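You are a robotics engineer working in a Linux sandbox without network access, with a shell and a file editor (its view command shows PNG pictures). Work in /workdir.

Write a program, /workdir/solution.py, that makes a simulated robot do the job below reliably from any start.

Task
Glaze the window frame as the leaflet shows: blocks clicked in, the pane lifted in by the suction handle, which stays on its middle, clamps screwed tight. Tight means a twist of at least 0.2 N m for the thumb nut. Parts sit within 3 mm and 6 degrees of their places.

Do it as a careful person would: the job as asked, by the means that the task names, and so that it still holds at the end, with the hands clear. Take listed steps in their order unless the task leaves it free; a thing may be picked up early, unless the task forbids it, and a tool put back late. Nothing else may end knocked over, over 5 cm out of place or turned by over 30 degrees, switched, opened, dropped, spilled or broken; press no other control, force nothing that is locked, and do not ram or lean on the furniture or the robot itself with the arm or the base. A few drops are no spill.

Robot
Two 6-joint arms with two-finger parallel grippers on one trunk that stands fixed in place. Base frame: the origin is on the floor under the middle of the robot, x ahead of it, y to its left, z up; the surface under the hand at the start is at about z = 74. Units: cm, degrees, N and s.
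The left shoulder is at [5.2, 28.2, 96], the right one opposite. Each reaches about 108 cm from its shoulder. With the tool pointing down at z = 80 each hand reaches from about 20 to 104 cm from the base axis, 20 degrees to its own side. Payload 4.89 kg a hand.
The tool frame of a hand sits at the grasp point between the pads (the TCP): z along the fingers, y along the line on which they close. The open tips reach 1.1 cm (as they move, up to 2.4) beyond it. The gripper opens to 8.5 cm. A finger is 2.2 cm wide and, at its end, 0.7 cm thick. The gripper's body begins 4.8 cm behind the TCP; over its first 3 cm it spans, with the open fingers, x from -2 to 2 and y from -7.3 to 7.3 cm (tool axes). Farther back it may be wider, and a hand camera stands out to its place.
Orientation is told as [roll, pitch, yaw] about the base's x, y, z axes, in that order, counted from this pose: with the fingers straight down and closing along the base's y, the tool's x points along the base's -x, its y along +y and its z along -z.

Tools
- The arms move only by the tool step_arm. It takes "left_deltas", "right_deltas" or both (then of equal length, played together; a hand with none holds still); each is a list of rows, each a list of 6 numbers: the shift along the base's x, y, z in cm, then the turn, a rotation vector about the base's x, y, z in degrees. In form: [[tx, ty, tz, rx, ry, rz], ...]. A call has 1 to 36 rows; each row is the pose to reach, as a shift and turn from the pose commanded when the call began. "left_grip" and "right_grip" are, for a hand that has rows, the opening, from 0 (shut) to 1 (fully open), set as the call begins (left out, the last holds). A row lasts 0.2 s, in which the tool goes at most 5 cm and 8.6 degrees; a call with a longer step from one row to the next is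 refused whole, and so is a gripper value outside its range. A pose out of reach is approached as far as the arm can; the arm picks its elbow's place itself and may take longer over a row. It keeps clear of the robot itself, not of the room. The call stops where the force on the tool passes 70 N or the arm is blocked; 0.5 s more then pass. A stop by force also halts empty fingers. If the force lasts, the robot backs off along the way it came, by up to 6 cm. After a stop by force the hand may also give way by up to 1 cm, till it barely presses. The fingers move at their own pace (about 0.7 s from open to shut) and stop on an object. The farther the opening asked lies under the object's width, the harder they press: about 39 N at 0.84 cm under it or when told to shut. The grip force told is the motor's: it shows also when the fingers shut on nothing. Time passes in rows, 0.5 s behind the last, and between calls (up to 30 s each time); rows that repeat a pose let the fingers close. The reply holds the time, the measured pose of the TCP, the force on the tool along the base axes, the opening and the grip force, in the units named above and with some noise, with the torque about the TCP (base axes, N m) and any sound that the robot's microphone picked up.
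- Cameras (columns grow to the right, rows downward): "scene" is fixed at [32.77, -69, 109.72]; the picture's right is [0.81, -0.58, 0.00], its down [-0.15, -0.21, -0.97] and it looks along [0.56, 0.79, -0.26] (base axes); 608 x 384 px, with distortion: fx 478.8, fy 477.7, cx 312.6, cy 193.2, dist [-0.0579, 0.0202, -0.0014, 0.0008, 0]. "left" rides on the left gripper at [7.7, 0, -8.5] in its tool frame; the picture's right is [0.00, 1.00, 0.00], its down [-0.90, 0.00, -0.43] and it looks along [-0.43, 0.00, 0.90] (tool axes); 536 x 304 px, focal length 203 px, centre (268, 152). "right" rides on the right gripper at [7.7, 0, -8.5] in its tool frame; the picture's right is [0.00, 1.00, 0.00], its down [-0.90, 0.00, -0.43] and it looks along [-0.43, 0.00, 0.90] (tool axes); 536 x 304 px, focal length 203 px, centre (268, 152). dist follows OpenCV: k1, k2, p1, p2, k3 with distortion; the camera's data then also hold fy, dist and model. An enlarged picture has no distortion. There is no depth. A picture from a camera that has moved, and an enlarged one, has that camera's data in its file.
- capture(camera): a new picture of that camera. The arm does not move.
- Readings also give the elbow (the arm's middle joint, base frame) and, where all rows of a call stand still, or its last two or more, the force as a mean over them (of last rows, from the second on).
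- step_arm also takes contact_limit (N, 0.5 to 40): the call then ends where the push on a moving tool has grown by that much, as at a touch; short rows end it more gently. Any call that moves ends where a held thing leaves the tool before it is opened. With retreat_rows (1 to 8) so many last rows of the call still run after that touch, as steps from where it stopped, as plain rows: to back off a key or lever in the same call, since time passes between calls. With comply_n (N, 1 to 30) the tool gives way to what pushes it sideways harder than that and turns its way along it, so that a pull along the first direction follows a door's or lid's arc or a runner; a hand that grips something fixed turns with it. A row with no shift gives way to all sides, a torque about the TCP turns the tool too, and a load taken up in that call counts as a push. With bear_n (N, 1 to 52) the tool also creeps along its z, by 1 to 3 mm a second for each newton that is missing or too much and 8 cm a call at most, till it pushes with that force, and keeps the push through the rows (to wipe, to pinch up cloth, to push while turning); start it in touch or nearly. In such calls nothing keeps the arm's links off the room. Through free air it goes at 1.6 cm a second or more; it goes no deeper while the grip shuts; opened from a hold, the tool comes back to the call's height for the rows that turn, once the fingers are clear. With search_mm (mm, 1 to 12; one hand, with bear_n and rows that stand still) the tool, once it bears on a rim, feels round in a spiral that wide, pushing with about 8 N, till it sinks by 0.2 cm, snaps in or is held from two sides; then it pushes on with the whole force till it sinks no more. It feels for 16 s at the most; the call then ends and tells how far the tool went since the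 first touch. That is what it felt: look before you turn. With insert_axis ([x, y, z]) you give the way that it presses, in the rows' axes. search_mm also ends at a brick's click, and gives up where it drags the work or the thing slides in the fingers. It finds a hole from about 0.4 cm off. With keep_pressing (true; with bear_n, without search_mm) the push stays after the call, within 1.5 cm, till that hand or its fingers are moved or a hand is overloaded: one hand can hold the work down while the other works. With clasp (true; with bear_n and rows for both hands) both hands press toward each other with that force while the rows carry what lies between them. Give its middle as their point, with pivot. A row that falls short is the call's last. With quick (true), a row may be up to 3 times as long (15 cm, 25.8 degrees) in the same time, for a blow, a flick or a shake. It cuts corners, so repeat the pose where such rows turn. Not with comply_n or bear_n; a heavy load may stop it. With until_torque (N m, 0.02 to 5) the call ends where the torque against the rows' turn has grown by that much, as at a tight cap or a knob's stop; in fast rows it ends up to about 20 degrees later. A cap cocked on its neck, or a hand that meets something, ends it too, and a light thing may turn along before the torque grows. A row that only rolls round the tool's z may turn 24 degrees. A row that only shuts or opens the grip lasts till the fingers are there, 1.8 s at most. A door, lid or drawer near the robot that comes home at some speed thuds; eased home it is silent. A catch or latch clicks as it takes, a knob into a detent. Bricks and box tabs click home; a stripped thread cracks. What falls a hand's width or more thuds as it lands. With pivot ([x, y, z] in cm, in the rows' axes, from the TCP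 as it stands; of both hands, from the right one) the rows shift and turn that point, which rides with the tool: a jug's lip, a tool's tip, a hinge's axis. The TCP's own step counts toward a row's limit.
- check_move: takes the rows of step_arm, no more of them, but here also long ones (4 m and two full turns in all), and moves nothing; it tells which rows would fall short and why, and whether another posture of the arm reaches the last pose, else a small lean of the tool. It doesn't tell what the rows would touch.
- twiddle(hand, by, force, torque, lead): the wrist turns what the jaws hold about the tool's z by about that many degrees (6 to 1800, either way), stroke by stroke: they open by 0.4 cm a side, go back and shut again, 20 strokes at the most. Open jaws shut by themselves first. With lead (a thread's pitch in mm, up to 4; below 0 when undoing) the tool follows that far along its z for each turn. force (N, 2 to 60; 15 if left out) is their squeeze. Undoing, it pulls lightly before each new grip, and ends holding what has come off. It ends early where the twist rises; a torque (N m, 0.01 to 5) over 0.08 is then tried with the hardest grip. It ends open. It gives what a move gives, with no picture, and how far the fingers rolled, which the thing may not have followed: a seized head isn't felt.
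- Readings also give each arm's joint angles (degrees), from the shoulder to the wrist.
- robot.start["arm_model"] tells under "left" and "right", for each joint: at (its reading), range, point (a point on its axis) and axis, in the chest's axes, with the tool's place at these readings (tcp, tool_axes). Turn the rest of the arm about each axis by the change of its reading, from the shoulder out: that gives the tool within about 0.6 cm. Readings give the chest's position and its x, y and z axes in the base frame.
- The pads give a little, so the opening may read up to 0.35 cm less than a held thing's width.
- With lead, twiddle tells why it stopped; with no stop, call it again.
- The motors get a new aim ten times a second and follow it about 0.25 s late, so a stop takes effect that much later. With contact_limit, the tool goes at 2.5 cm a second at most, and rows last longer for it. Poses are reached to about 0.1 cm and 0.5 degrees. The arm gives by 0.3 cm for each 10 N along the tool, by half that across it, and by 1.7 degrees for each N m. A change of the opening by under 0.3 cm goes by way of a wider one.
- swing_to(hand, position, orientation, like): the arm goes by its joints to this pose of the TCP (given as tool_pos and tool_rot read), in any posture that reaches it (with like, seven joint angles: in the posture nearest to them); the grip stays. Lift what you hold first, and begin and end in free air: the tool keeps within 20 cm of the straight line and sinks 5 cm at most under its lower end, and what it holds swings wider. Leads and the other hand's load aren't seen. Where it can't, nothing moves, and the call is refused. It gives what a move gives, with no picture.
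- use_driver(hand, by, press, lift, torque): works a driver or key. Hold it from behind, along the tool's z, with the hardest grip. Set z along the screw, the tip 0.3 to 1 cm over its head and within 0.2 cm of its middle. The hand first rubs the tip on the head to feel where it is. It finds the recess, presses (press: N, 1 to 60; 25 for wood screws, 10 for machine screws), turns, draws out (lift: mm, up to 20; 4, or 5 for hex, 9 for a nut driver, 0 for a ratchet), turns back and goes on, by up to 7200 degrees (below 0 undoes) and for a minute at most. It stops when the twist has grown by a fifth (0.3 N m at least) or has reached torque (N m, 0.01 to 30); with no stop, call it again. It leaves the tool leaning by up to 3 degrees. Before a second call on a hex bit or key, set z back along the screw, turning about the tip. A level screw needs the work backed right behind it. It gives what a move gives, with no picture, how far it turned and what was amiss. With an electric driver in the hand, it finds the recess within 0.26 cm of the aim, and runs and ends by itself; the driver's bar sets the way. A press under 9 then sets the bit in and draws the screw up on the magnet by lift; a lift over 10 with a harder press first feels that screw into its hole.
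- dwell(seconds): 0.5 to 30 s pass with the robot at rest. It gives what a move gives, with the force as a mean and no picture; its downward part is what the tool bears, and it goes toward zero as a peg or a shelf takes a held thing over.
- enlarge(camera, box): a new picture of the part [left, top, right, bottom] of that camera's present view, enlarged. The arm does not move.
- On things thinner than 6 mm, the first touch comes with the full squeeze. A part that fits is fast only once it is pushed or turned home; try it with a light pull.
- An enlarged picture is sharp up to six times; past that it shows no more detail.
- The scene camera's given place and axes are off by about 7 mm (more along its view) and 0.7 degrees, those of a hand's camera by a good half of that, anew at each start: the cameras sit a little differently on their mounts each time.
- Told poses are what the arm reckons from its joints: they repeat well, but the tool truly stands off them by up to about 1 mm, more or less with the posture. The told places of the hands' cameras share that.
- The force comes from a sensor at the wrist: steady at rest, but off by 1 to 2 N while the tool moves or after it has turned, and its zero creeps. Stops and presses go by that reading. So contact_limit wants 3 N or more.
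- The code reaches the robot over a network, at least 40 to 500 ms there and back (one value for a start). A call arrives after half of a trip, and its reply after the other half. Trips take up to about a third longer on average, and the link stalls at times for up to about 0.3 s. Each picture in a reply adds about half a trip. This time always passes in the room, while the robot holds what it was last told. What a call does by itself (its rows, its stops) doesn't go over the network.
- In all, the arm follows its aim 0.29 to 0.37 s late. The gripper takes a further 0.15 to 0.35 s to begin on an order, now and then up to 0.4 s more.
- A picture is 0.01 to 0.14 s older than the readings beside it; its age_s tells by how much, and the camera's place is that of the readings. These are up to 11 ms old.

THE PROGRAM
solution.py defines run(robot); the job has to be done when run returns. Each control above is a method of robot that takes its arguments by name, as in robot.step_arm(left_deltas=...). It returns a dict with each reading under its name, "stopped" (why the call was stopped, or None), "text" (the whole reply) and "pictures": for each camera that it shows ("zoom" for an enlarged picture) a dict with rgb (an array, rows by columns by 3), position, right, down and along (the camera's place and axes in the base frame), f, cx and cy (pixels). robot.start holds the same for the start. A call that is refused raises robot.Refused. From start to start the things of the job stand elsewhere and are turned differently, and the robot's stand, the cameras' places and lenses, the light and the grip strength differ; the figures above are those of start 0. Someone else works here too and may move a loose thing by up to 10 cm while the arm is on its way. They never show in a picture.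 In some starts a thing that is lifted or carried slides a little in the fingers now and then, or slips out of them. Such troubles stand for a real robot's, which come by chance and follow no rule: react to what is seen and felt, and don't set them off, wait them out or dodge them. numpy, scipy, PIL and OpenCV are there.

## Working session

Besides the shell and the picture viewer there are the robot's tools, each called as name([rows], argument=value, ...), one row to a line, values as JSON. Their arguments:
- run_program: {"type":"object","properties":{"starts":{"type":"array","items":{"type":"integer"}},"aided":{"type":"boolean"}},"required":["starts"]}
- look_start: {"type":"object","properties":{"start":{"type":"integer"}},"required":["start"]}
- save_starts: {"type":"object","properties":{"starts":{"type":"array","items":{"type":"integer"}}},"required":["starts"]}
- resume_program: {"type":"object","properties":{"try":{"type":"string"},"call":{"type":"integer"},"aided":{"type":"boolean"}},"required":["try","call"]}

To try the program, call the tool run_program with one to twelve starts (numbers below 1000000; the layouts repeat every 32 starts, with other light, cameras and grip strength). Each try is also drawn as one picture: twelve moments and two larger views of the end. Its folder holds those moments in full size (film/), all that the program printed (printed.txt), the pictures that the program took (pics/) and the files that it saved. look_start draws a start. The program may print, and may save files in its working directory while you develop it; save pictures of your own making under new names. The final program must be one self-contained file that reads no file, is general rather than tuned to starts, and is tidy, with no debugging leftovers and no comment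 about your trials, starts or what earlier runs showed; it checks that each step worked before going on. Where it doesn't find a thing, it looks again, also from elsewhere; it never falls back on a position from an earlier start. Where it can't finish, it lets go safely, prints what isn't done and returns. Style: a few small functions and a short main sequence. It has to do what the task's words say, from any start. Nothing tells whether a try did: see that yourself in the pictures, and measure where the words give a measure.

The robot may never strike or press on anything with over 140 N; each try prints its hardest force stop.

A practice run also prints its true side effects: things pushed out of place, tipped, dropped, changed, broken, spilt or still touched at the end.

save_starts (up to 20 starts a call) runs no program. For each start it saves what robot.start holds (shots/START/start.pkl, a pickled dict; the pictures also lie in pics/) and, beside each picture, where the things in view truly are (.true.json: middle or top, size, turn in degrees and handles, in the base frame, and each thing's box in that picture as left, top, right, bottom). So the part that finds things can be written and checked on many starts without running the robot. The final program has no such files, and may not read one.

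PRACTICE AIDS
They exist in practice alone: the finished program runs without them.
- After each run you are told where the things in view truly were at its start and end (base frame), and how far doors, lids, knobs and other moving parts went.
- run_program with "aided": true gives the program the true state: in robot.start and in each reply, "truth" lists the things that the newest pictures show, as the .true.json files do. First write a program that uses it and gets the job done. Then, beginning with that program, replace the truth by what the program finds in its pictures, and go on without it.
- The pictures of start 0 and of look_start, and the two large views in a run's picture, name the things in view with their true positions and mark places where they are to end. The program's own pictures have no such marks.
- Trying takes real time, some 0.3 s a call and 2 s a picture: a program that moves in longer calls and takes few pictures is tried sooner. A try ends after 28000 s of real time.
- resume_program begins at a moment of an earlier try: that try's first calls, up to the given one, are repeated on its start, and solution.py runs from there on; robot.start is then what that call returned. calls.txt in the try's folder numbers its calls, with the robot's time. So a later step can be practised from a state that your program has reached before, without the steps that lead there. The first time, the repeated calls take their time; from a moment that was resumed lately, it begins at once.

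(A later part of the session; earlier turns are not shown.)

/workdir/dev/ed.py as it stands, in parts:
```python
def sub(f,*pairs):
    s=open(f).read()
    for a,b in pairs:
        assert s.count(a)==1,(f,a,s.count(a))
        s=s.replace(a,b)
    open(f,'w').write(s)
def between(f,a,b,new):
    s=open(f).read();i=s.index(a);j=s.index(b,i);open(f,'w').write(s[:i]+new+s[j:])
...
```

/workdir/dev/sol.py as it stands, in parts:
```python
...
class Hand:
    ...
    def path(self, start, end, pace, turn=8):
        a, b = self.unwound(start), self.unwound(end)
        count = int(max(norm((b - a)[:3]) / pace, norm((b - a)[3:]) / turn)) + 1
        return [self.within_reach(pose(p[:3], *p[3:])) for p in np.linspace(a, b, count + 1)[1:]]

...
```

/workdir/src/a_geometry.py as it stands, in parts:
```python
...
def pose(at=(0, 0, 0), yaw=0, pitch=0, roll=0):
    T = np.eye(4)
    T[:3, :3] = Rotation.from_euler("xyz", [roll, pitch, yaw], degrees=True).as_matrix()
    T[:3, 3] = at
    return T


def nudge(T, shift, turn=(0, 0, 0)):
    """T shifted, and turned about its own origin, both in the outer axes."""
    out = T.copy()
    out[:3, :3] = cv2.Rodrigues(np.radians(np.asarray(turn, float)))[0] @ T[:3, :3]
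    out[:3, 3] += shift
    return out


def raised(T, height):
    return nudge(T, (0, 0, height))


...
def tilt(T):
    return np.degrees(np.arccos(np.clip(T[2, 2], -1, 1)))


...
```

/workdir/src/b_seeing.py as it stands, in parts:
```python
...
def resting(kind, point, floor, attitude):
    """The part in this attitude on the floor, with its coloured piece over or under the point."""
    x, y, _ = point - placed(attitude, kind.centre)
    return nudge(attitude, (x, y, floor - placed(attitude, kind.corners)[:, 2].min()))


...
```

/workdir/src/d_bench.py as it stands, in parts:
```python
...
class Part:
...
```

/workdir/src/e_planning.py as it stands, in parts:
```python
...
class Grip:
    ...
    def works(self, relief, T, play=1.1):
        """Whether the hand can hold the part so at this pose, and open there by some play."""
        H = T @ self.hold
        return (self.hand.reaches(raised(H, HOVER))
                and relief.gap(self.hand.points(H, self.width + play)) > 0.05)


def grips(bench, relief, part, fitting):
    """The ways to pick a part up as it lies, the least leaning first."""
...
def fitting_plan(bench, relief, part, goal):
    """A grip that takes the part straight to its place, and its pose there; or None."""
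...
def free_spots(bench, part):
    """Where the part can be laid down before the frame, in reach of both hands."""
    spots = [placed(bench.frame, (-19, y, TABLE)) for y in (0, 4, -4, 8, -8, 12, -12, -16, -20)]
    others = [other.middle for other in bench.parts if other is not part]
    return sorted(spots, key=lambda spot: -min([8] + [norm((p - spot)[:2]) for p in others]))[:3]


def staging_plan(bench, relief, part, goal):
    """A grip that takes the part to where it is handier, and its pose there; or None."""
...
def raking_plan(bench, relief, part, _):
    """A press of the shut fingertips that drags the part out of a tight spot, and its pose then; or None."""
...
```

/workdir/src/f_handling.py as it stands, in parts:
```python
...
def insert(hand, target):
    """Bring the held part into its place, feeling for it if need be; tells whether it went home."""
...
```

```bash
cd /workdir && cat src/e_planning.py src/f_handling.py
```

```text
HOVER = 3.5  # how far over its grip the hand stops to look


@dataclass
class Grip:
    hand: Hand
    part: Part
    hold: np.ndarray  # the hand's pose in the part's axes
    width: float
    cost: float

    def works(self, relief, T, play=1.1):
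        """Whether the hand can hold the part so at this pose, and open there by some play."""
        H = T @ self.hold
        return (self.hand.reaches(raised(H, HOVER))
                and relief.gap(self.hand.points(H, self.width + play)) > 0.05)


def grips(bench, relief, part, fitting):
    """The ways to pick a part up as it lies, the least leaning first."""
    kind, found = part.kind, []
    lie = max(kind.lies, key=lambda T: T[2, :3] @ part.pose[2, :3])
    if fitting and tilt(lie) > 1:
        return found
    corners = placed(lie, kind.pieces[0] if fitting else kind.corners)
    spot = kind.grip if fitting else np.r_[placed(lie, kind.middle)[:2], corners[:, 2].min() + 0.2]
    step = 15 if kind is NUT and abs(lie[2, 2]) > 0.9 else 180 if fitting else 90
    most = (20 if kind is BLOCK else 30) if fitting else 50
    for hand, yaw, lean in product(bench.hands, range(0, 360, step), range(-most, most + 1, 5)):
        width = np.ptp(corners @ pose(yaw=yaw)[:3, 1])
        forward = 1.1 * np.tan(np.radians(lean)) * fitting
        hold = pose(spot, yaw, lean) @ pose((-forward, 0, tip_reach(width)))
        hold = inv(lie) @ raised(hold, (1.1 - abs(forward)) * abs(np.sin(np.radians(lean))))
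        stretch, _, roll, _ = hand.arm(part.pose @ hold)
        grip = Grip(hand, part, hold, width, abs(lean) + abs(roll) / 60 + stretch / 10)
        if grip.works(relief, part.pose, 1.5):
            found.append(grip)
    return sorted(found, key=lambda grip: grip.cost)


def fitting_plan(bench, relief, part, goal):
    """A grip that takes the part straight to its place, and its pose there; or None."""
    turns = (0, -30, -60, -90) if part.kind is NUT else (0,)
    for grip in grips(bench, relief, part, True):
        targets = [goal @ pose(yaw=yaw) for yaw in range(0, 360, max(part.kind.period, 10))]
        for target in sorted(targets, key=lambda T: abs(grip.hand.arm(T @ grip.hold)[2] + 2 * turns[-1])):
            if all(grip.works(relief, target @ pose(yaw=turn)) for turn in turns):
                return grip, target
    return None


def free_spots(bench, part):
    """Where the part can be laid down before the frame, in reach of both hands."""
    spots = [placed(bench.frame, (-19, y, TABLE)) for y in (0, 4, -4, 8, -8, 12, -12, -16, -20)]
    others = [other.middle for other in bench.parts if other is not part]
    return sorted(spots, key=lambda spot: -min([8] + [norm((p - spot)[:2]) for p in others]))[:3]


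def staging_plan(bench, relief, part, goal):
    """A grip that takes the part to where it is handier, and its pose there; or None."""
    choices = grips(bench, relief, part, False)
    for lie, spot, yaw in product(part.kind.lies[:3], free_spots(bench, part), range(0, 360, 30)):
        target = resting(part.kind, spot, spot[2], pose(yaw=angles(goal)[0] + yaw) @ lie)
        grip = next((grip for grip in choices if grip.works(relief, raised(target, 0.3))), None)
        if grip and (tilt(lie) > 1 or fitting_plan(bench, relief, Part(part.kind, target), goal)):
            return grip, target
    return None


def raking_plan(bench, relief, part, _):
    """A press of the shut fingertips that drags the part out of a tight spot, and its pose then; or None."""
    corners = placed(part.pose, part.kind.corners) - part.middle
    for share, distance, way in product((0, 0.5, 1), (1, 2, 3.5, 5), range(0, 360, 45)):
        ahead = pose(yaw=way)[:3, 0]
        target = nudge(part.pose, ahead * distance)
        tips = part.middle + ahead * share * (max(corners @ ahead) + 0.4) + (0, 0, corners[:, 2].max())
        if relief.gap(placed(target, part.kind.corners)) < -0.3:
            continue
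        for lean, hand, yaw in product((0, -15, -30), bench.hands, (0, 45, -45, 90, -90)):
            hold = inv(part.pose) @ pose(tips, yaw, lean) @ pose((0, 0, tip_reach(0)))
            grip = Grip(hand, part, hold, 0, 0)
            if grip.works(relief, part.pose, 0) and grip.works(relief, target, 0):
                if grips(bench, relief, Part(part.kind, nudge(target, -0.4 * ahead)), False):
                    return grip, target
                break
    return None


def plan(bench, kind, goal):
    """The first sort of plan that there is for this step, its best grip and the pose that it aims at."""
    parts = [part for part in bench.loose(kind) if norm(part.middle - at(goal)) < 5] or bench.loose(kind)
    for planner in (fitting_plan,) if kind is PANE else (fitting_plan, staging_plan, raking_plan):
        plans = [planner(bench, bench.relief(0.2, [part]), part, goal) for part in parts]
        if any(plans):
            return planner, *min(filter(None, plans), key=lambda pair: pair[0].cost)
    raise Retry(f"no {kind.name} is within reach")


# ---------------------------------------------------------------- handling

TIGHT, TWIST = 0.21, 0.25  # N m: what a nut has to bear, and what it is turned with


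def aligned(kind, T, like):
    """Of the poses that look the same as T, the one nearest to another."""
    offset = angles(inv(T) @ like)[0]
    return T @ pose(yaw=offset - wrap(offset, kind.period))


def sight_pane(bench, hand):
    """Bring the pane's pose up to date, from over it."""
    pane, view = bench.loose(GLASS)[0], hand.look()
    T, share = fit(view, GLASS, pane.pose, (1, 1, 0, 0, 0, 4), reaches=(1.5, 0.8, 0.4, 0.15))
    trace("pane", at(T), angles(T), share)  # DEV
    if share < 0.35:
        raise Retry("the pane is not where it was")
    pane.pose = T
    return T


def approach(bench, grip):
    """Go over the part and look at it again; tells whether the grip still suits it."""
    hand, part, kind = grip.hand, grip.part, grip.part.kind
    bench.travel(hand, raised(part.pose @ grip.hold, HOVER), opening=grip.width + 1.5)
    seen, share = fit(hand.look(part.middle, kind.span), kind, part.pose, (0.4, 0.4, 0, 0, 0, 5))
    trace("hover", change(part.pose, seen), share)  # DEV
    if share < 0.7:
        seen = inspect(bench, hand, kind, part.middle, [other for other in bench.parts if other is not part])
    if seen is None:
        raise Retry(f"the {kind.name} is not where it was")
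    before, part.pose = part.pose, aligned(kind, seen, part.pose)
    trace_truth("hover", kind, part.pose)  # DEV
    return norm(change(before, part.pose)[:3]) < 0.8 and norm(change(before, part.pose)[3:]) < 12


def rake(grip, target):
    hand, part = grip.hand, grip.part
    hand.stay(opening=0)
    if hand.move(raised(part.pose @ grip.hold, -1), pace=0.3, contact_limit=4):
        hand.move(nudge(hand.aim, at(target) - at(part.pose)), pace=0.3, bear_n=4)
        part.pose = target
    hand.move(raised(hand.pose, HOVER))


def pick(grip):
    hand, part = grip.hand, grip.part
    over = raised(part.pose @ grip.hold, HOVER - 0.3)
    if hand.move(over, over, part.pose @ grip.hold, contact_limit=8):
        raise Retry(f"the fingers met something on their way to the {part.kind.name}")
    hand.stay(opening=0)
    if abs(hand.width - grip.width) > 0.35:
        raise Retry(f"the fingers did not get hold of the {part.kind.name}")
    hand.part, hand.held = part, inv(grip.hold)


def check_load(hand):
    """Measure how the part now sits in the fingers."""
    kind, guess = hand.part.kind, hand.pose @ hand.held
    view = hand.look(placed(guess, kind.middle), kind.span)
    T, share = fit(view, kind, guess, (0.3, 0.1, 0.3, 0.5, 3, 0.5), hand.pose[:3, :3])
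    trace("load", change(hand.held, inv(hand.pose) @ T), share)  # DEV
    trace_truth("load", kind, T)  # DEV
    if share < 0.3:
        raise Retry(f"the {kind.name} is not seen in the fingers")
    hand.held = inv(hand.pose) @ T


def height_over(hand, target):
    return (hand.pose @ hand.held - target)[2, 3]


def set_down(bench, hand, target):
    bench.travel(hand, raised(target, 1.2) @ inv(hand.held))
    hand.part.pose = target
    hand.move(raised(target, -0.6) @ inv(hand.held), pace=0.3, contact_limit=4)
    hand.release()


def clicked(hand):
    return hand.sounds.rfind("snap") > hand.sounds.rfind("pop")


def press(hand, target):
    """Lower the held part till it bears; tells whether it is home."""
    kind = hand.part.kind
    hand.move(raised(hand.aim, -height_over(hand, target) - 0.8), pace=0.15, contact_limit=kind.push)
    trace("press", kind.name, change(target, hand.pose @ hand.held))  # DEV
    if not hand.part:
        raise Retry(f"the {kind.name} slipped out of the fingers")
    return height_over(hand, target) < kind.home and (kind is not BLOCK or clicked(hand))


def insert(hand, target):
    """Bring the held part into its place, feeling for it if need be; tells whether it went home."""
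    kind, hand.sounds = hand.part.kind, ""
    hand.move(raised(target, kind.entry + 0.5) @ inv(hand.held), pace=0.4)
    if hand.part and press(hand, target):
        return True
    if hand.part:
        hand.stay(3, bear_n=kind.push, search_mm=4, insert_axis=[0, 0, -1])
    return hand.part and press(hand, target)


def screw(bench, hand, target):
    """Run the held nut down in strokes till it bears the twist, and a short, slow stroke confirms that."""
    grip, relief = Grip(hand, hand.part, inv(hand.held), hand.width, 0), bench.relief(0.2, [hand.part])
    arc = next((turn for turn in range(64, 240, 8) if not grip.works(relief, target @ pose(yaw=-turn - 8))), 240)
    seat, hand.part = nudge(target, change(target, hand.pose @ hand.held)[:3] * (1, 1, 0)), None

    def holding(turn, total):
        height = max(NUT_START - NUT_SEAT - total / 360 * THREAD_PITCH, 0)
        return raised(seat, height) @ pose(yaw=-turn) @ grip.hold

    total, drift, tight = 0, 0, 0
    while total < 10 * 360:
        zero, limit = hand.twist, float(TWIST + np.clip(drift, -0.04, 0.12))
        turns = range(0, 60, 3) if tight else range(0, arc + 1, 8)
        stopped = hand.step([holding(turn, total + turn) for turn in turns], until_torque=limit)
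        turn = hand.unwound(holding(0, 0))[3] - hand.unwound(hand.pose)[3]
        hand.stay(opening=grip.width + 1.1)
        total, drift = total + max(turn, 30), hand.twist - zero  # the sensor's zero shifts as the wrist turns
        tight = tight + 1 if "torque" in str(stopped) and limit - drift > TIGHT else 0
        if stopped: trace("stroke", turn, limit, limit - drift)  # DEV
        if tight == 2 or SPY.get("short") and total > 400:  # DEV
            trace("screwed", total, arc, turn)  # DEV
            return True  # DEV
        if tight == 2:
            return True
        hand.step([holding(back, total) for back in (*np.arange(turn, 0, -16), 0)], quick=True)
        hand.aim = hand.pose
        hand.step([holding(0, total)] * 4, opening=0)
        if abs(hand.width - grip.width) > 0.35:
            raise Retry("the nut came off its stud")
    return False


def sits_right(hand, part, target):
    """Whether the part is seen at its place; if it is seen beside it, that is noted as its pose."""
    kind = part.kind
    view = hand.look(placed(target, kind.middle), kind.span)
    part.pose, share = fit(view, kind, target, (0.2, 0.2, 0, 0, 0, 4))
    off = change(target, part.pose)
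    trace("sits", kind.name, off, share, "free", change(target, fit(view, kind, target, (0.2, 0.2, 0.2, 2, 2, 4))[0]))  # DEV
    trace_truth("final", kind, target)  # DEV
    if share < 0.3:
        raise Retry(f"the {kind.name} is not seen at its place")
    return norm(off[:3]) < 0.3 and abs(wrap(off[5], kind.period)) < 4


def place(bench, hand, target):
    part, kind = hand.part, hand.part.kind
    for _ in range(3):
        bench.travel(hand, raised(target, kind.entry + 1.2) @ inv(hand.held))
        if kind is HANDLE:
            target = aligned(HANDLE, sight_pane(bench, hand), target)
        check_load(hand)
        if insert(hand, target):
            break
    else:
        raise Retry(f"the {kind.name} did not go home")
    if kind is NUT and not screw(bench, hand, target):
        bench.faults.append("a nut did not come tight")
    hand.release()
    part.fitted = sits_right(hand, part, target) or kind in (HANDLE, NUT)
    if kind is BLOCK:
        part.fitted = clicked(hand)
    if kind is HANDLE:  # from now on, handle and glass are one part
        bench.parts.remove(part)
        bench.loose(GLASS)[0].kind = PANE
        bench.counts.update({HANDLE: 0, PANE: 1})


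def free_hand(bench, hand):
    """Lay back what is still held, or let go and rise."""
    if hand.part:
        set_down(bench, hand, hand.part.pose)
    elif hand.pose[2, 3] < NOMINAL_TABLE + 20:
        hand.release()


def persist(bench, step, *arguments):
    """Take a step till it tells that it is done; after a mishap, the parts have to be found anew."""
    for _ in range(16):
        try:
            if bench.stale:
                for hand in bench.hands:
                    free_hand(bench, hand)
            if step(bench, *arguments):
                return
        except Retry as mishap:
            print(f"Beginning this step anew: {mishap}")
            trace("RETRY", mishap)  # DEV
            bench.stale = True
    raise Stuck("a step failed time and again")


def fit_part(bench, kind, site):
    """Bring a part of this kind to its site, or else nearer; tells whether it is fitted."""
    if bench.stale or not bench.loose(kind):
        survey(bench, kind)
    goal = bench.loose(GLASS)[0].pose if kind is HANDLE else bench.frame @ site
    planner, grip, target = plan(bench, kind, goal)
    trace("PLAN", kind.name, grip.hand.side, at(grip.part.pose), angles(grip.part.pose @ grip.hold), at(target), angles(target @ grip.hold), planner.__name__, 'tilts', tilt(grip.part.pose), tilt(target))  # DEV
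    if not approach(bench, grip):
        return False
    if planner is raking_plan:
        rake(grip, target)
    else:
        pick(grip)
        (place if planner is fitting_plan else set_down)(bench, grip.hand, target)
    return grip.part.fitted


# ---------------------------------------------------------------- the job

def run(robot):
    robot = Spy(robot)  # DEV
    bench = Bench(robot)
    steps = [(BLOCK, pocket) for pocket in POCKETS]
    steps += [(HANDLE, None), (PANE, raised(PANE_MIDDLE, RIM))]
    steps += [(CLAMP, raised(stud, RIM)) for stud in STUDS]
    steps += [(NUT, raised(stud, NUT_SEAT)) for stud in STUDS]
    try:
        overview(bench)
        for hand in bench.hands:
            persist(bench, gauge, hand)
        while steps:
            persist(bench, fit_part, *steps[0])
            steps.pop(0)
        print("All parts are fitted.", *bench.faults, sep=" But ")
    except (Stuck, robot.Refused) as trouble:
        print(f"Stopped: {trouble}. Not fitted: {', '.join(kind.name for kind, _ in steps)}.")
    for hand in bench.hands if bench.parts else ():
        with suppress(Retry, robot.Refused):
            free_hand(bench, hand)
        with suppress(Retry, robot.Refused):
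            hand.release()
            bench.park(hand)
    robot.done(bench)  # DEV
```

```bash
cd /workdir && cat dev/spy.py dev/x_drop.py dev/build.sh dev/t21.py dev/ed.py dev/tr.sh dev/pv.py dev/ld.py; ls dev runs; cat dev/t14.py
```

```text
# DEV tail
import pickle, time, sys
np.set_printoptions(precision=2, suppress=True, linewidth=200, legacy='1.25')
SPY = {'truth': None, 'clock': 0, 'log': None, 'n': 0, 'calls': 0}
def trace(*a):
    line = f"[{SPY['clock']:.0f}s c{SPY['calls']} p{SPY['n']}] " + ' '.join(str(np.round(x, 2)) if isinstance(x, (float, np.ndarray, np.floating)) else str(x) for x in a)
    if SPY['log']: SPY['log'].write(line + '\n'); SPY['log'].flush()
    elif SPY.get('echo'): print(line)
STD = ('clock', 'left_', 'right_', 'chest', 'left joints', 'right joints')
def trace_reply(h, r):
    SPY['clock'] = r.get('clock', 0); s = h.side
    extra = ' | '.join(l for l in r.get('text', '').split('\n') if not l.startswith(STD))[:260]
    trace('  .', s[0], r[s + '_tool_pos'], r[s + '_tool_rot'], 'F', r[s + '_contact_force'], 'T', r[s + '_ft_torque'], 'w', r[s + '_width'], r[s + '_finger_force'], SPY.get('opts', ''), extra)
def trace_truth(tag, kind, T):
    L = [t for t in SPY['truth'] or [] if kind.name in t['name']]
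    if not L: return
    mid = placed(T, kind.middle) if kind is not PANE else placed(T @ inv(PANE_MIDDLE), (0, .3, -.2))
    t = min(L, key=lambda t: norm(t['centre'] - mid))
    dy = wrap(angles(T)[0] - t['yaw'] + {HANDLE: 0, PANE: 180}.get(kind, 90), kind.period)
    trace('  TRUTH', tag, kind.name, 'est-true', mid - t['centre'], 'dyaw', dy, 'tilt est/true', tilt(T), t['tilt'], t['centre'])
class Spy:
    def __init__(s, robot):
        s.r = robot; s.start = robot.start; s.Refused = robot.Refused
        SPY['log'] = open('trace.txt', 'w'); s.f = open('views.pkl', 'wb')
        old = Hand.view
        def view(h, pic):
            v = old(h, pic)
            pickle.dump(dict(v.__dict__, rgb=pic['rgb'], view=1, hand=h.pose, side=h.side, held=h.held, width=h.width, truth=SPY['truth']), s.f); s.f.flush()
            return v
        Hand.view = view
    def step_arm(s, **k):
        SPY['calls'] += 1
        SPY['opts'] = ' '.join(f'{a}={np.round(b, 2)}' if 'deltas' not in a else f'n={len(b)}' for a, b in k.items() if not isinstance(b, bool))
        return s.r.step_arm(**k)
    def pic(s, r):
        SPY['calls'] += 1; SPY['n'] += 1; SPY['truth'] = r.get('truth'); return r
    def capture(s, **k): return s.pic(s.r.capture(**k))
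    def enlarge(s, **k): return s.pic(s.r.enlarge(**k))
    def done(s, bench): print('clock', SPY['clock'], 'calls', SPY['calls'], 'pics', SPY['n'], 'cpu', round(time.process_time()))
def inject(robot, probs):
    """Practice only: let parts go at random moments of a carry."""
    rng = np.random.default_rng(int(abs(sum(robot.start['left_tool_pos']) * 1000)) + SEED)
    old = Hand.step
    def step(h, poses, opening=None, **o):
        if h.part and o == {'quick': False} and len(poses) > 5 and not getattr(inject, 'last', 0) and rng.random() < probs.get(h.part.kind.name, 0):
            k = int(rng.integers(1, len(poses) - 1)); name = h.part.kind.name
            s = old(h, poses[:k])
            if s: return s
            old(h, (poses[k:] + [poses[-1]] * 5)[:5], opening=h.width + 0.5)
            h.part = None; old(h, [h.aim], opening=0); trace('INJECT', name, k, len(poses), at(h.pose)); inject.last = 1
            return 'INJECTED: the held thing left the tool'
        if 'contact_limit' in o and h.part and o['contact_limit'] > 4: inject.last = 0
        return old(h, poses, opening, **o)
    Hand.step = step
SEED = 0
real_run = run
def run(robot):
    SPY['short'] = 1
    inject(robot, {'setting block': 0.6, 'glass clamp': 0.4, 'thumb nut': 0.5})
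    real_run(robot)
cd /workdir
if [ "$1" = final ]; then cat src/[a-f]_*.py | grep -v '# DEV' > solution.py; else cat src/[a-f]_*.py dev/spy.py $1 > solution.py; fi
cat src/[a-f]_*.py dev/spy.py > dev/sol.py
python3 -c "import solution" && wc -l solution.py
from t14 import *
from multiprocessing import Pool
def one(i):
    rng=np.random.default_rng(i);b=mk(int(rng.integers(16)))
    k=[BLOCK,CLAMP,NUT][i%3]
    b.parts=[p for p in b.parts if p.kind is not k and (k is BLOCK or p.kind is NUT)]
    if k is not BLOCK: b.parts.append(Part(PANE,b.frame@raised(PANE_MIDDLE,RIM),True))
    if k is NUT: b.parts+=[Part(CLAMP,b.frame@raised(s,RIM),True) for s in STUDS]
    r=b.relief(0)
    while True:
        p=placed(b.frame,(rng.uniform(-14,14),rng.uniform(-22,12),0)) if i%2 else placed(b.frame,(rng.uniform(-6,6),rng.uniform(-8,8),0))
        li=int(rng.integers(len(k.lies)));T=resting(k,p,r.under(p),pose(yaw=rng.uniform(0,360))@k.lies[li])
        if r.gap(placed(T,filled(k.corners)))>-.05: break
    part=Part(k,T);b.parts.append(part);goal=b.frame@[s for kk,s in steps if kk is k][rng.integers(4)]
    out=f'{k.name} lie{li} {(part.middle-at(b.frame)).round(1)} fx{b.frame[0,3]:.0f}:';t=time.time()
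    for n in range(6):
        try: pl,g,T=plan(b,k,goal)
        except Retry: out+=' FAIL';break
        out+=f' {pl.__name__[:4]}{angles(g.part.pose@g.hold)[1]:.0f}/{angles(T@g.hold)[1]:.0f}'
        if pl is fitting_plan: break
        part.pose=T
    else: out+=' LOOP'
    return out+f' {time.time()-t:.1f}s'
if __name__=='__main__':
    with Pool(8) as P: R=P.map(one,range(int(sys.argv[1])))
    print('\n'.join(R[:14]));print(len(R),'raked',sum('raki' in r for r in R),'max t',max(float(r.split()[-1][:-1]) for r in R));print('\n'.join(r for r in R if 'FAIL' in r or 'LOOP' in r))
def sub(f,*pairs):
    s=open(f).read()
    for a,b in pairs:
        assert s.count(a)==1,(f,a,s.count(a))
        s=s.replace(a,b)
    open(f,'w').write(s)
def between(f,a,b,new):
    s=open(f).read();i=s.index(a);j=s.index(b,i);open(f,'w').write(s[:i]+new+s[j:])
A,B,C,D,E,F=['/workdir/src/'+n+'.py' for n in('a_geometry','b_seeing','c_moving','d_bench','e_planning','f_handling')]
sed -e 's/; the commanded pose.*//' -e 's/stopped in row/ST/' -e 's/(right hand)//; s/(left hand)//' -e 's/pivot=\[[^]]*\]//' -e 's/insert_axis=\[[^]]*\]//' -e 's/the force on the tool changed by as much as was asked/CONTACT/' -e 's/the [a-z]* tool went since the first touch/went/' -e 's/it sank and bears again, or is held from two sides/SANK/' -e 's/until_torque/ut/' -e 's/, /,/g' runs/$1/trace.txt
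from ld import *
V=views(sys.argv[1]);ids=[]
for a in sys.argv[3:]:
    ids+=list(range(int(a.split('-')[0]),int(a.split('-')[-1])+1))
ims=[cv2.putText(u8(V[i]).copy(),str(i),(5,25),0,.9,(255,255,0),2) for i in ids]
c=int(sys.argv[2]);mont(ims,'tmp/m.png',c,min(1,3/c))
import sys;sys.path.insert(0,'.')
import pickle,time,glob,json
from sol import *
from mont import mont
np.set_printoptions(precision=3,suppress=True,linewidth=200,legacy='1.25')
def back(v):
    if isinstance(v,dict) and v.get('view'):
        o=View.__new__(View);o.__dict__.update(v);o.rgb=o.rgb.astype(np.float32);return o
    if isinstance(v,list): return [back(x) for x in v]
    return v
def load(run):
    return {k:back(v) for k,v in pickle.load(open(f'runs/{run}/data.pkl','rb')).items()}
def u8(v): return v.rgb.astype(np.uint8)
def show(v,T,model,reach,c=None,half=None,size=400,gam=.6):
    if c is None: c=v.project(at(T))
    if half is None: half=150
    k=size/2/half;im=cv2.warpAffine(v.rgb,np.array([[k,0,size/2-k*c[0]],[0,k,size/2-k*c[1]]]),(size,size),flags=cv2.INTER_CUBIC)
    im=(255*(np.clip(im,0,255)/255.)**gam).astype(np.uint8)
    P=list(model(v,T))[0]
    for p in (v.project(placed(T,P))-c)*k+size/2: cv2.circle(im,tuple(p.round().astype(int)),1,(0,255,0),-1)
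    for p in (match_edges(v,T,model,reach)[2]-c)*k+size/2: cv2.circle(im,tuple(p.round().astype(int)),1,(255,0,0),-1)
    return im
def truths(s):
    th={}
    for c in ('scene','left','right'):
        for t in json.load(open(f'shots/{s}/pics/000_{c}.true.json'))['things']:
            th[(t['name'],tuple(t['centre']))]=t
    return list(th.values())
def views(run):
    f=open(f'runs/{run}/views.pkl','rb');V=[None]
    while True:
        try: V.append(back(pickle.load(f)))
        except EOFError: return V
dev:
base.py
build.sh
collect.py
e20.py
e21.py
e22.py
ed.py
fit0.py
ld.py
mont.py
pv.py
sol.py
spy.py
stats.py
t1.py
t10.py
t11.py
t12.py
t13.py
t14.py
t15.py
t2.py
t20.py
t21.py
t3.py
t4.py
t5.py
t6.py
t7.py
t8.py
t9.py
tr.sh
x_drop.py
x_rake.py

runs:
002_start0
003_start13
004_start13
005_start13
006_start13
007_start13
008_start13
009_start13
010_start13
011_start0
011_start1
011_start2
011_start3
011_start5
011_start6
012_start1
012_start2
013_start1
013_start2
013_start3
014_start10
014_start11
014_start12
014_start14
014_start2
014_start3
014_start4
014_start5
014_start6
014_start7
014_start8
014_start9
015_start11
# offline planner test on the true layouts
from ld import *
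import types
KINDS={k.name:k for k in(BLOCK,CLAMP,NUT,HANDLE)}
LEAF={0:(105.1,22.7,-8),1:(105,-6.5,15),2:(101,12,2.5),3:(105.5,3,11),5:(105.9,21,-5),6:(108,-17,-9)}
def mk(s):
    r=types.SimpleNamespace(start=pickle.load(open(f'shots/{s}/start.pkl','rb')))
    b=Bench(r);TR=truths(s)
    p=[t for t in TR if 'pane' in t['name']][0]['centre']
    b.frame=pose((p[0]-4,p[1]-31.3,77.8));b.stand=pose((p[0],p[1]-.3,78.9))
    x,y,a=LEAF.get(s,(b.frame[0,3]+22,b.frame[1,3]+5,0));b.leaflet=pose((x,y,74),a)
    b.parts=[Part(PANE,b.stand@PANE_MIDDLE)]
    for t in TR:
        k=KINDS.get(t['name'])
        if k: b.parts.append(Part(k,pose(t['centre'],t['yaw']-(0 if k is HANDLE else 90))@pose(-k.middle)))
    return b
steps = [(BLOCK, p) for p in POCKETS]+[(HANDLE, None), (PANE, raised(PANE_MIDDLE, RIM))]+[(CLAMP, raised(s, RIM)) for s in STUDS]+[(NUT, raised(s, NUT_SEAT)) for s in STUDS]
def sim(b):
    out=[];tm=0
    for k,site in steps:
        goal=b.loose(PANE)[0].pose if k is HANDLE else b.frame@site
        for i in range(4):
            t=time.time()
            try: pl,g,T=plan(b,k,goal);fin=pl is fitting_plan
            except Retry as e: out.append(f'FAIL({k.name} {[(at(p.pose).round(),angles(p.pose).round()) for p in b.loose(k)]})');break
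            tm=max(tm,time.time()-t)
            out.append(f"{k.name.split()[-1][0]}{g.hand.side[0].upper()}{angles(g.part.pose@g.hold)[1]:.0f}"+('' if fin else '>'))
            g.part.pose=T;g.part.fitted=fin
            if fin:break
    return ' '.join(out).replace('-0','0'),round(tm,1)
if __name__=='__main__':
    for s in range(16):
        b=mk(s);print(s,at(b.frame)[:2],*sim(b),flush=True)
```

View /workdir/start0/pics/000_scene.png

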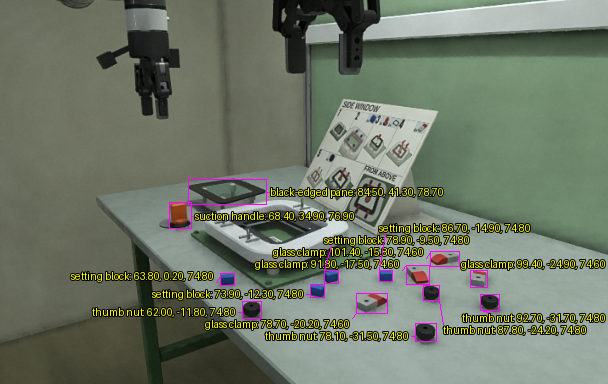

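```bash
cd /workdir && python3 - <<'E'
import sys;sys.path.insert(0,'dev')
from ed import *
between(E,'def staging_plan','def raking_plan','''def staging_plan(bench, relief, part, goal, detour=True):
    """A grip that takes the part to where it is handier or nearer upright, and its pose there; or None."""
    kind, choices = part.kind, grips(bench, relief, part, False)
    lies = [lie for lie in kind.lies if tilt(lie) < tilt(part.pose) + (45 if detour else -45)]
    for lie, spot, yaw in product(lies, free_spots(bench, part), range(90, 450, 30)):
        staged = Part(kind, resting(kind, spot, spot[2], pose(yaw=yaw) @ lie))
        grip = next((grip for grip in choices if grip.works(relief, raised(staged.pose, 0.3))), None)
        if grip and (fitting_plan(bench, relief, staged, goal) or staging_plan(bench, relief, staged, goal, False)):
            return grip, staged.pose
    return None


''')
sub(E,('def raking_plan(bench, relief, part, _):','def raking_plan(bench, relief, part, goal):'),
('if grips(bench, relief, Part(part.kind, nudge(target, -0.4 * ahead)), False):','if staging_plan(bench, relief, Part(part.kind, nudge(target, -0.4 * ahead)), goal):'))
E
sh dev/build.sh dev/x_drop.py; sed -i 's/Pool(8)/Pool(2)/' dev/t21.py; time python3 dev/t21.py 150
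```

```text
1172 solution.py
setting block lie1 [-2.7 -7.3  0.7] fx80: stag-0/-0 stag-45/45 fitt-0/-0 0.8s
glass clamp lie2 [ 13.9 -17.5  -2.7] fx80: stag-5/-5 stag-30/60 fitt-0/-0 0.7s
thumb nut lie0 [-2.4  5.   2.1] fx80: fitt-5/-5 0.5s
setting block lie1 [-11.4  -7.3   2. ] fx80: stag45/-45 fitt-0/-0 0.2s
glass clamp lie3 [1.3 8.3 1.9] fx80: stag-25/65 stag-35/55 fitt-0/-0 2.4s
thumb nut lie2 [ 9.6 -8.7  2.1] fx80: stag-30/57 stag-45/45 fitt-0/-0 2.1s
setting block lie1 [-1.9 -2.1 -2.3] fx80: stag30/30 stag45/-45 fitt-0/-0 0.3s
glass clamp lie2 [11.3  5.7  2.4] fx80: stag-30/60 fitt10/10 0.1s
thumb nut lie0 [ 5.8 -2.9  3.3] fx80: fitt-0/-0 0.2s
setting block lie2 [-6.  -1.5  1.1] fx86: stag15/15 stag-25/65 fitt-0/-0 0.3s
glass clamp lie3 [-2.7  6.3  1.9] fx80: stag-50/40 stag-30/60 fitt-0/-0 1.1s
thumb nut lie1 [-10.2   9.2   2.6] fx86: stag45/-45 fitt-20/-20 4.3s
setting block lie0 [ 5.4 -5.   0.8] fx80: stag-0/-0 fitt-0/-0 0.1s
glass clamp lie3 [9.9 6.9 4. ] fx80: stag-50/40 stag-30/60 fitt5/5 0.8s
150 raked 12 max t 13.6

real	1m56.628s
user	3m47.644s
sys	0m0.961s
```

run_program(starts=[0,1,3,6,8,13], aided=true)

```text
start 0: the program ran to its end; ended at 91 s after 66 calls; force stops 0; side effects: none; picture: runs/016_start0/film.png
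truly, at the start (base frame, cm): black-edged pane middle [84.5, 41.3, 78.7], turned -90.0 degrees; suction handle middle [68.4, 34.9, 76.9], turned 173.0 degrees; glass clamp middle [91.8, -17.5, 74.6], turned 155.0 degrees; glass clamp middle [78.7, -20.2, 74.6], turned -83.0 degrees; glass clamp middle [101.4, -15.8, 74.6], turned 76.0 degrees; glass clamp middle [99.4, -24.9, 74.6], turned -61.0 degrees; setting block middle [78.9, -9.5, 74.8], turned -10.0 degrees; thumb nut middle [92.7, -31.7, 74.8], turned -56.0 degrees; setting block middle [63.8, 0.2, 74.8], turned -22.0 degrees; thumb nut middle [87.8, -24.2, 74.8], turned -86.0 degrees; setting block middle [73.9, -12.3, 74.8], turned -62.0 degrees; thumb nut middle [62.0, -11.8, 74.8], turned 69.0 degrees; setting block middle [86.7, -14.9, 74.8], turned 145.0 degrees; thumb nut middle [78.1, -31.5, 74.8], turned 63.0 degrees
truly, at the end (base frame, cm): black-edged pane middle [84.5, 41.3, 78.7], turned -90.0 degrees; suction handle middle [68.4, 34.9, 76.9], turned 173.0 degrees; glass clamp middle [91.8, -17.5, 74.6], turned 155.0 degrees; glass clamp middle [78.7, -20.2, 74.6], turned -83.0 degrees; glass clamp middle [101.4, -15.8, 74.6], turned 76.0 degrees; glass clamp middle [99.4, -24.9, 74.6], turned -61.0 degrees; setting block middle [78.9, -9.5, 74.8], turned -10.0 degrees; thumb nut middle [92.7, -31.7, 74.8], turned -56.0 degrees; setting block middle [63.9, 0.2, 74.8], turned -21.0 degrees; thumb nut middle [87.8, -24.2, 74.8], turned -86.0 degrees; setting block middle [73.9, -12.3, 74.8], turned -62.0 degrees; thumb nut middle [62.0, -11.8, 74.8], turned 69.0 degrees; setting block middle [86.7, -14.9, 74.8], turned 145.0 degrees; thumb nut middle [78.1, -31.5, 74.8], turned 63.0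 degrees
Stopped: row 1 steps farther than a row can; nothing moved. Not fitted: setting block, setting block, setting block, setting block, suction handle, pane, glass clamp, glass clamp, glass clamp, glass clamp, thumb nut, thumb nut, thumb nut, thumb nut.
clock 91.0 calls 66 pics 31 cpu 11

start 1: the program ran to its end; ended at 182 s after 126 calls; force stops 0; side effects: none; picture: runs/016_start1/film.png
truly, at the start (base frame, cm): black-edged pane middle [84.5, 31.3, 78.7], turned -90.0 degrees; suction handle middle [64.2, 28.0, 76.9], turned -115.0 degrees; glass clamp middle [92.2, -23.1, 74.6], turned -130.0 degrees; glass clamp middle [84.3, -28.9, 74.6], turned 65.0 degrees; glass clamp middle [83.9, -38.6, 74.6], turned 115.0 degrees; glass clamp middle [91.0, -45.3, 74.6], turned -22.0 degrees; setting block middle [71.6, -19.2, 74.8], turned 145.0 degrees; thumb nut middle [85.6, -20.6, 74.8], turned -93.0 degrees; setting block middle [62.7, -13.3, 74.8], turned -111.0 degrees; thumb nut middle [63.9, -24.5, 74.8], turned 17.0 degrees; setting block middle [75.8, -22.0, 74.8], turned -15.0 degrees; thumb nut middle [69.8, -52.5, 74.8], turned 45.0 degrees; setting block middle [69.8, -33.3, 74.8], turned -134.0 degrees; thumb nut middle [72.3, -38.7, 74.8], turned -120.0 degrees
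truly, at the end (base frame, cm): black-edged pane middle [84.5, 31.3, 78.7], turned -90.0 degrees; suction handle middle [64.2, 28.0, 76.9], turned -115.0 degrees; glass clamp middle [92.2, -23.1, 74.6], turned -130.0 degrees; glass clamp middle [84.3, -28.9, 74.6], turned 65.0 degrees; glass clamp middle [83.9, -38.6, 74.6], turned 115.0 degrees; glass clamp middle [91.0, -45.3, 74.6], turned -22.0 degrees; setting block middle [71.7, -19.3, 74.8], turned 145.0 degrees; thumb nut middle [85.6, -20.6, 74.8], turned -93.0 degrees; setting block middle [86.2, 5.6, 77.9], turned -90.0 degrees; thumb nut middle [63.9, -24.5, 74.8], turned 17.0 degrees; setting block middle [75.8, -22.0, 74.8], turned -15.0 degrees; thumb nut middle [69.8, -52.5, 74.8], turned 45.0 degrees; setting block middle [86.2, -3.0, 77.9], turned -90.0 degrees; thumb nut middle [72.3, -38.7, 74.8], turned -120.0 degrees
Beginning this step anew: INJECTED: the held thing left the tool
Stopped: row 1 steps farther than a row can; nothing moved. Not fitted: setting block, setting block, suction handle, pane, glass clamp, glass clamp, glass clamp, glass clamp, thumb nut, thumb nut, thumb nut, thumb nut.
clock 181.4 calls 126 pics 61 cpu 21

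start 3: the program ran to its end; ended at 772 s after 406 calls; force stops 0; side effects: none; picture: runs/016_start3/film.png
truly, at the start (base frame, cm): black-edged pane middle [89.5, 26.3, 78.7], turned -90.0 degrees; suction handle middle [67.8, 14.8, 76.6], turned -98.0 degrees; glass clamp middle [99.0, -32.7, 74.6], turned 16.0 degrees; glass clamp middle [83.2, -47.6, 74.6], turned 91.0 degrees; glass clamp middle [106.4, -35.1, 74.6], turned 43.0 degrees; glass clamp middle [85.3, -59.3, 74.6], turned 31.0 degrees; setting block middle [88.5, -34.1, 74.8], turned 150.0 degrees; thumb nut middle [70.1, -31.9, 74.8], turned 123.0 degrees; setting block middle [81.0, -25.2, 74.8], turned 24.0 degrees; thumb nut middle [76.9, -50.0, 74.8], turned 108.0 degrees; setting block middle [83.2, -32.7, 74.8], turned 47.0 degrees; thumb nut middle [90.0, -47.8, 74.8], turned -133.0 degrees; setting block middle [85.4, -38.6, 74.8], turned -28.0 degrees; thumb nut middle [92.1, -26.1, 74.8], turned -11.0 degrees
truly, at the end (base frame, cm): black-edged pane middle [85.6, -4.6, 78.9], turned -90.0 degrees; suction handle middle [85.5, -3.9, 81.7], turned -90.0 degrees; glass clamp middle [77.2, 0.6, 79.7], turned -90.0 degrees; glass clamp middle [93.9, 0.7, 79.7], turned 90.0 degrees; glass clamp middle [77.1, -10.0, 79.7], turned -90.0 degrees; glass clamp middle [93.9, -7.9, 79.7], turned 90.0 degrees; thumb nut middle [95.2, 0.6, 81.6], turned 82.0 degrees; setting block middle [91.2, -8.0, 77.9], turned -90.0 degrees; thumb nut middle [95.2, -8.0, 81.6], turned 134.0 degrees; setting block middle [91.2, 0.6, 77.9], turned 90.0 degrees; thumb nut middle [75.8, 0.6, 81.6], turned -56.0 degrees; thumb nut middle [79.5, -13.6, 79.9], turned 128.0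 degrees
Beginning this step anew: INJECTED: the held thing left the tool
Beginning this step anew: INJECTED: the held thing left the tool
Beginning this step anew: INJECTED: the held thing left the tool
Beginning this step anew: INJECTED: the held thing left the tool
Beginning this step anew: INJECTED: the held thing left the tool
Stopped: no thumb nut was found. Not fitted: thumb nut.
clock 771.5 calls 406 pics 149 cpu 52

start 6: the program ran to its end; ended at 502 s after 361 calls; force stops 0; side effects: none; picture: runs/016_start6/film.png
truly, at the start (base frame, cm): black-edged pane middle [89.5, 21.3, 78.7], turned -90.0 degrees; suction handle middle [66.1, 6.3, 76.6], turned -176.0 degrees; glass clamp middle [100.7, -30.0, 74.6], turned 3.0 degrees; glass clamp middle [98.3, -38.9, 74.6], turned -34.0 degrees; glass clamp middle [83.7, -42.6, 74.6], turned 147.0 degrees; glass clamp middle [92.1, -51.0, 74.6], turned -78.0 degrees; setting block middle [84.6, -32.3, 74.8], turned 65.0 degrees; thumb nut middle [89.1, -35.2, 74.8], turned 23.0 degrees; setting block middle [68.4, -26.2, 74.8], turned 0.0 degrees; thumb nut middle [71.2, -50.8, 74.8], turned -41.0 degrees; setting block middle [71.2, -38.7, 74.8], turned -91.0 degrees; thumb nut middle [69.3, -30.3, 74.8], turned -26.0 degrees; setting block middle [76.7, -35.9, 74.8], turned -38.0 degrees; thumb nut middle [101.6, -56.5, 74.8], turned -152.0 degrees
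truly, at the end (base frame, cm): black-edged pane middle [89.5, 21.3, 78.7], turned -90.0 degrees; suction handle middle [66.1, 6.3, 76.6], turned -176.0 degrees; glass clamp middle [100.7, -30.0, 74.6], turned 3.0 degrees; glass clamp middle [98.3, -38.9, 74.6], turned -34.0 degrees; glass clamp middle [83.7, -42.6, 74.6], turned 147.0 degrees; glass clamp middle [92.1, -51.0, 74.6], turned -78.0 degrees; setting block middle [83.7, -25.5, 75.6], turned 98.0 degrees; thumb nut middle [89.1, -35.2, 74.8], turned 23.0 degrees; setting block middle [79.8, -4.4, 77.9], turned -90.0 degrees; thumb nut middle [71.2, -50.8, 74.8], turned -41.0 degrees; setting block middle [91.2, -4.4, 77.9], turned -90.0 degrees; thumb nut middle [69.3, -30.3, 74.8], turned -26.0 degrees; setting block middle [91.2, -13.0, 77.9], turned -90.0 degrees; thumb nut middle [101.6, -56.5, 74.8], turned -152.0 degrees
Beginning this step anew: INJECTED: the held thing left the tool
Beginning this step anew: INJECTED: the held thing left the tool
Beginning this step anew: the setting block is not where it was
Beginning this step anew: the setting block is not where it was
Beginning this step anew: the setting block is not where it was
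Beginning this step anew: the setting block is not where it was
Beginning this step anew: the setting block is not where it was
Beginning this step anew: the setting block is not where it was
Stopped: row 1 steps farther than a row can; nothing moved. Not fitted: setting block, suction handle, pane, glass clamp, glass clamp, glass clamp, glass clamp, thumb nut, thumb nut, thumb nut, thumb nut.
clock 502.0 calls 361 pics 199 cpu 64

start 8: the program ran to its end; ended at 133 s after 81 calls; force stops 0; side effects: none; picture: runs/016_start8/film.png
truly, at the start (base frame, cm): black-edged pane middle [89.5, 21.3, 78.7], turned -90.0 degrees; suction handle middle [72.9, 19.4, 76.9], turned 105.0 degrees; glass clamp middle [94.0, -33.1, 74.6], turned 100.0 degrees; glass clamp middle [87.1, -40.3, 74.6], turned 119.0 degrees; glass clamp middle [93.3, -48.0, 74.6], turned 96.0 degrees; glass clamp middle [101.2, -48.7, 74.6], turned -29.0 degrees; setting block middle [83.3, -30.3, 74.8], turned -109.0 degrees; thumb nut middle [81.6, -59.4, 74.8], turned -76.0 degrees; setting block middle [69.3, -23.3, 74.8], turned -48.0 degrees; thumb nut middle [68.1, -27.6, 74.8], turned -179.0 degrees; setting block middle [75.3, -33.9, 74.8], turned 79.0 degrees; thumb nut middle [82.4, -47.0, 74.8], turned 125.0 degrees; setting block middle [71.8, -38.1, 74.8], turned -51.0 degrees; thumb nut middle [72.1, -45.8, 74.8], turned -77.0 degrees
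truly, at the end (base frame, cm): black-edged pane middle [89.5, 21.3, 78.7], turned -90.0 degrees; suction handle middle [72.9, 19.4, 76.9], turned 105.0 degrees; glass clamp middle [94.0, -33.1, 74.6], turned 100.0 degrees; glass clamp middle [87.1, -40.3, 74.6], turned 119.0 degrees; glass clamp middle [93.3, -48.0, 74.6], turned 96.0 degrees; glass clamp middle [101.2, -48.7, 74.6], turned -29.0 degrees; setting block middle [83.3, -30.3, 74.8], turned -109.0 degrees; thumb nut middle [81.6, -59.4, 74.8], turned -76.0 degrees; setting block middle [69.3, -23.2, 74.8], turned -48.0 degrees; thumb nut middle [68.1, -27.6, 74.8], turned -179.0 degrees; setting block middle [91.2, -4.4, 77.9], turned 90.0 degrees; thumb nut middle [82.4, -47.0, 74.8], turned 125.0 degrees; setting block middle [71.8, -38.1, 74.8], turned -51.0 degrees; thumb nut middle [72.1, -45.8, 74.8], turned -77.0 degrees
Stopped: row 1 steps farther than a row can; nothing moved. Not fitted: setting block, setting block, setting block, suction handle, pane, glass clamp, glass clamp, glass clamp, glass clamp, thumb nut, thumb nut, thumb nut, thumb nut.
clock 133.3 calls 81 pics 37 cpu 12

start 13: the program ran to its end; ended at 739 s after 462 calls; force stops 0; side effects: none; picture: runs/016_start13/film.png
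truly, at the start (base frame, cm): black-edged pane middle [84.5, 26.3, 78.7], turned -90.0 degrees; suction handle middle [67.8, 19.4, 76.9], turned -116.0 degrees; glass clamp middle [97.0, -25.5, 74.6], turned 81.0 degrees; glass clamp middle [93.9, -34.2, 74.6], turned 104.0 degrees; glass clamp middle [104.4, -29.1, 74.6], turned 171.0 degrees; glass clamp middle [98.9, -51.8, 74.6], turned 27.0 degrees; setting block middle [76.1, -26.9, 74.8], turned -165.0 degrees; thumb nut middle [67.5, -37.6, 74.8], turned 15.0 degrees; setting block middle [72.6, -30.9, 74.8], turned -137.0 degrees; thumb nut middle [84.4, -29.1, 74.8], turned -38.0 degrees; setting block middle [65.3, -30.7, 74.8], turned -1.0 degrees; thumb nut middle [78.0, -48.5, 74.8], turned 121.0 degrees; setting block middle [82.8, -36.1, 74.8], turned -71.0 degrees; thumb nut middle [62.8, -46.0, 74.8], turned -140.0 degrees
truly, at the end (base frame, cm): black-edged pane middle [80.4, -4.7, 78.9], turned -90.0 degrees; suction handle middle [80.4, -4.0, 81.7], turned 90.0 degrees; glass clamp middle [88.9, -8.0, 79.7], turned 90.0 degrees; glass clamp middle [88.9, 0.6, 79.7], turned 90.0 degrees; glass clamp middle [72.1, -10.0, 79.7], turned -90.0 degrees; glass clamp middle [72.1, 0.6, 79.7], turned -90.0 degrees; thumb nut middle [78.2, -23.6, 74.8], turned 57.0 degrees; setting block middle [74.8, 0.6, 77.9], turned 90.0 degrees; thumb nut middle [70.8, 0.6, 81.6], turned 16.0 degrees; setting block middle [86.2, 0.6, 77.9], turned -90.0 degrees; thumb nut middle [90.2, -8.0, 81.6], turned 95.0 degrees; thumb nut middle [90.2, 0.6, 81.6], turned -106.0 degrees
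Beginning this step anew: INJECTED: the held thing left the tool
Beginning this step anew: the setting block is not where it was
Beginning this step anew: INJECTED: the held thing left the tool
Beginning this step anew: INJECTED: the held thing left the tool
Beginning this step anew: INJECTED: the held thing left the tool
Beginning this step anew: INJECTED: the held thing left the tool
Stopped: row 1 steps farther than a row can; nothing moved. Not fitted: thumb nut.
clock 739.3 calls 462 pics 192 cpu 64
```

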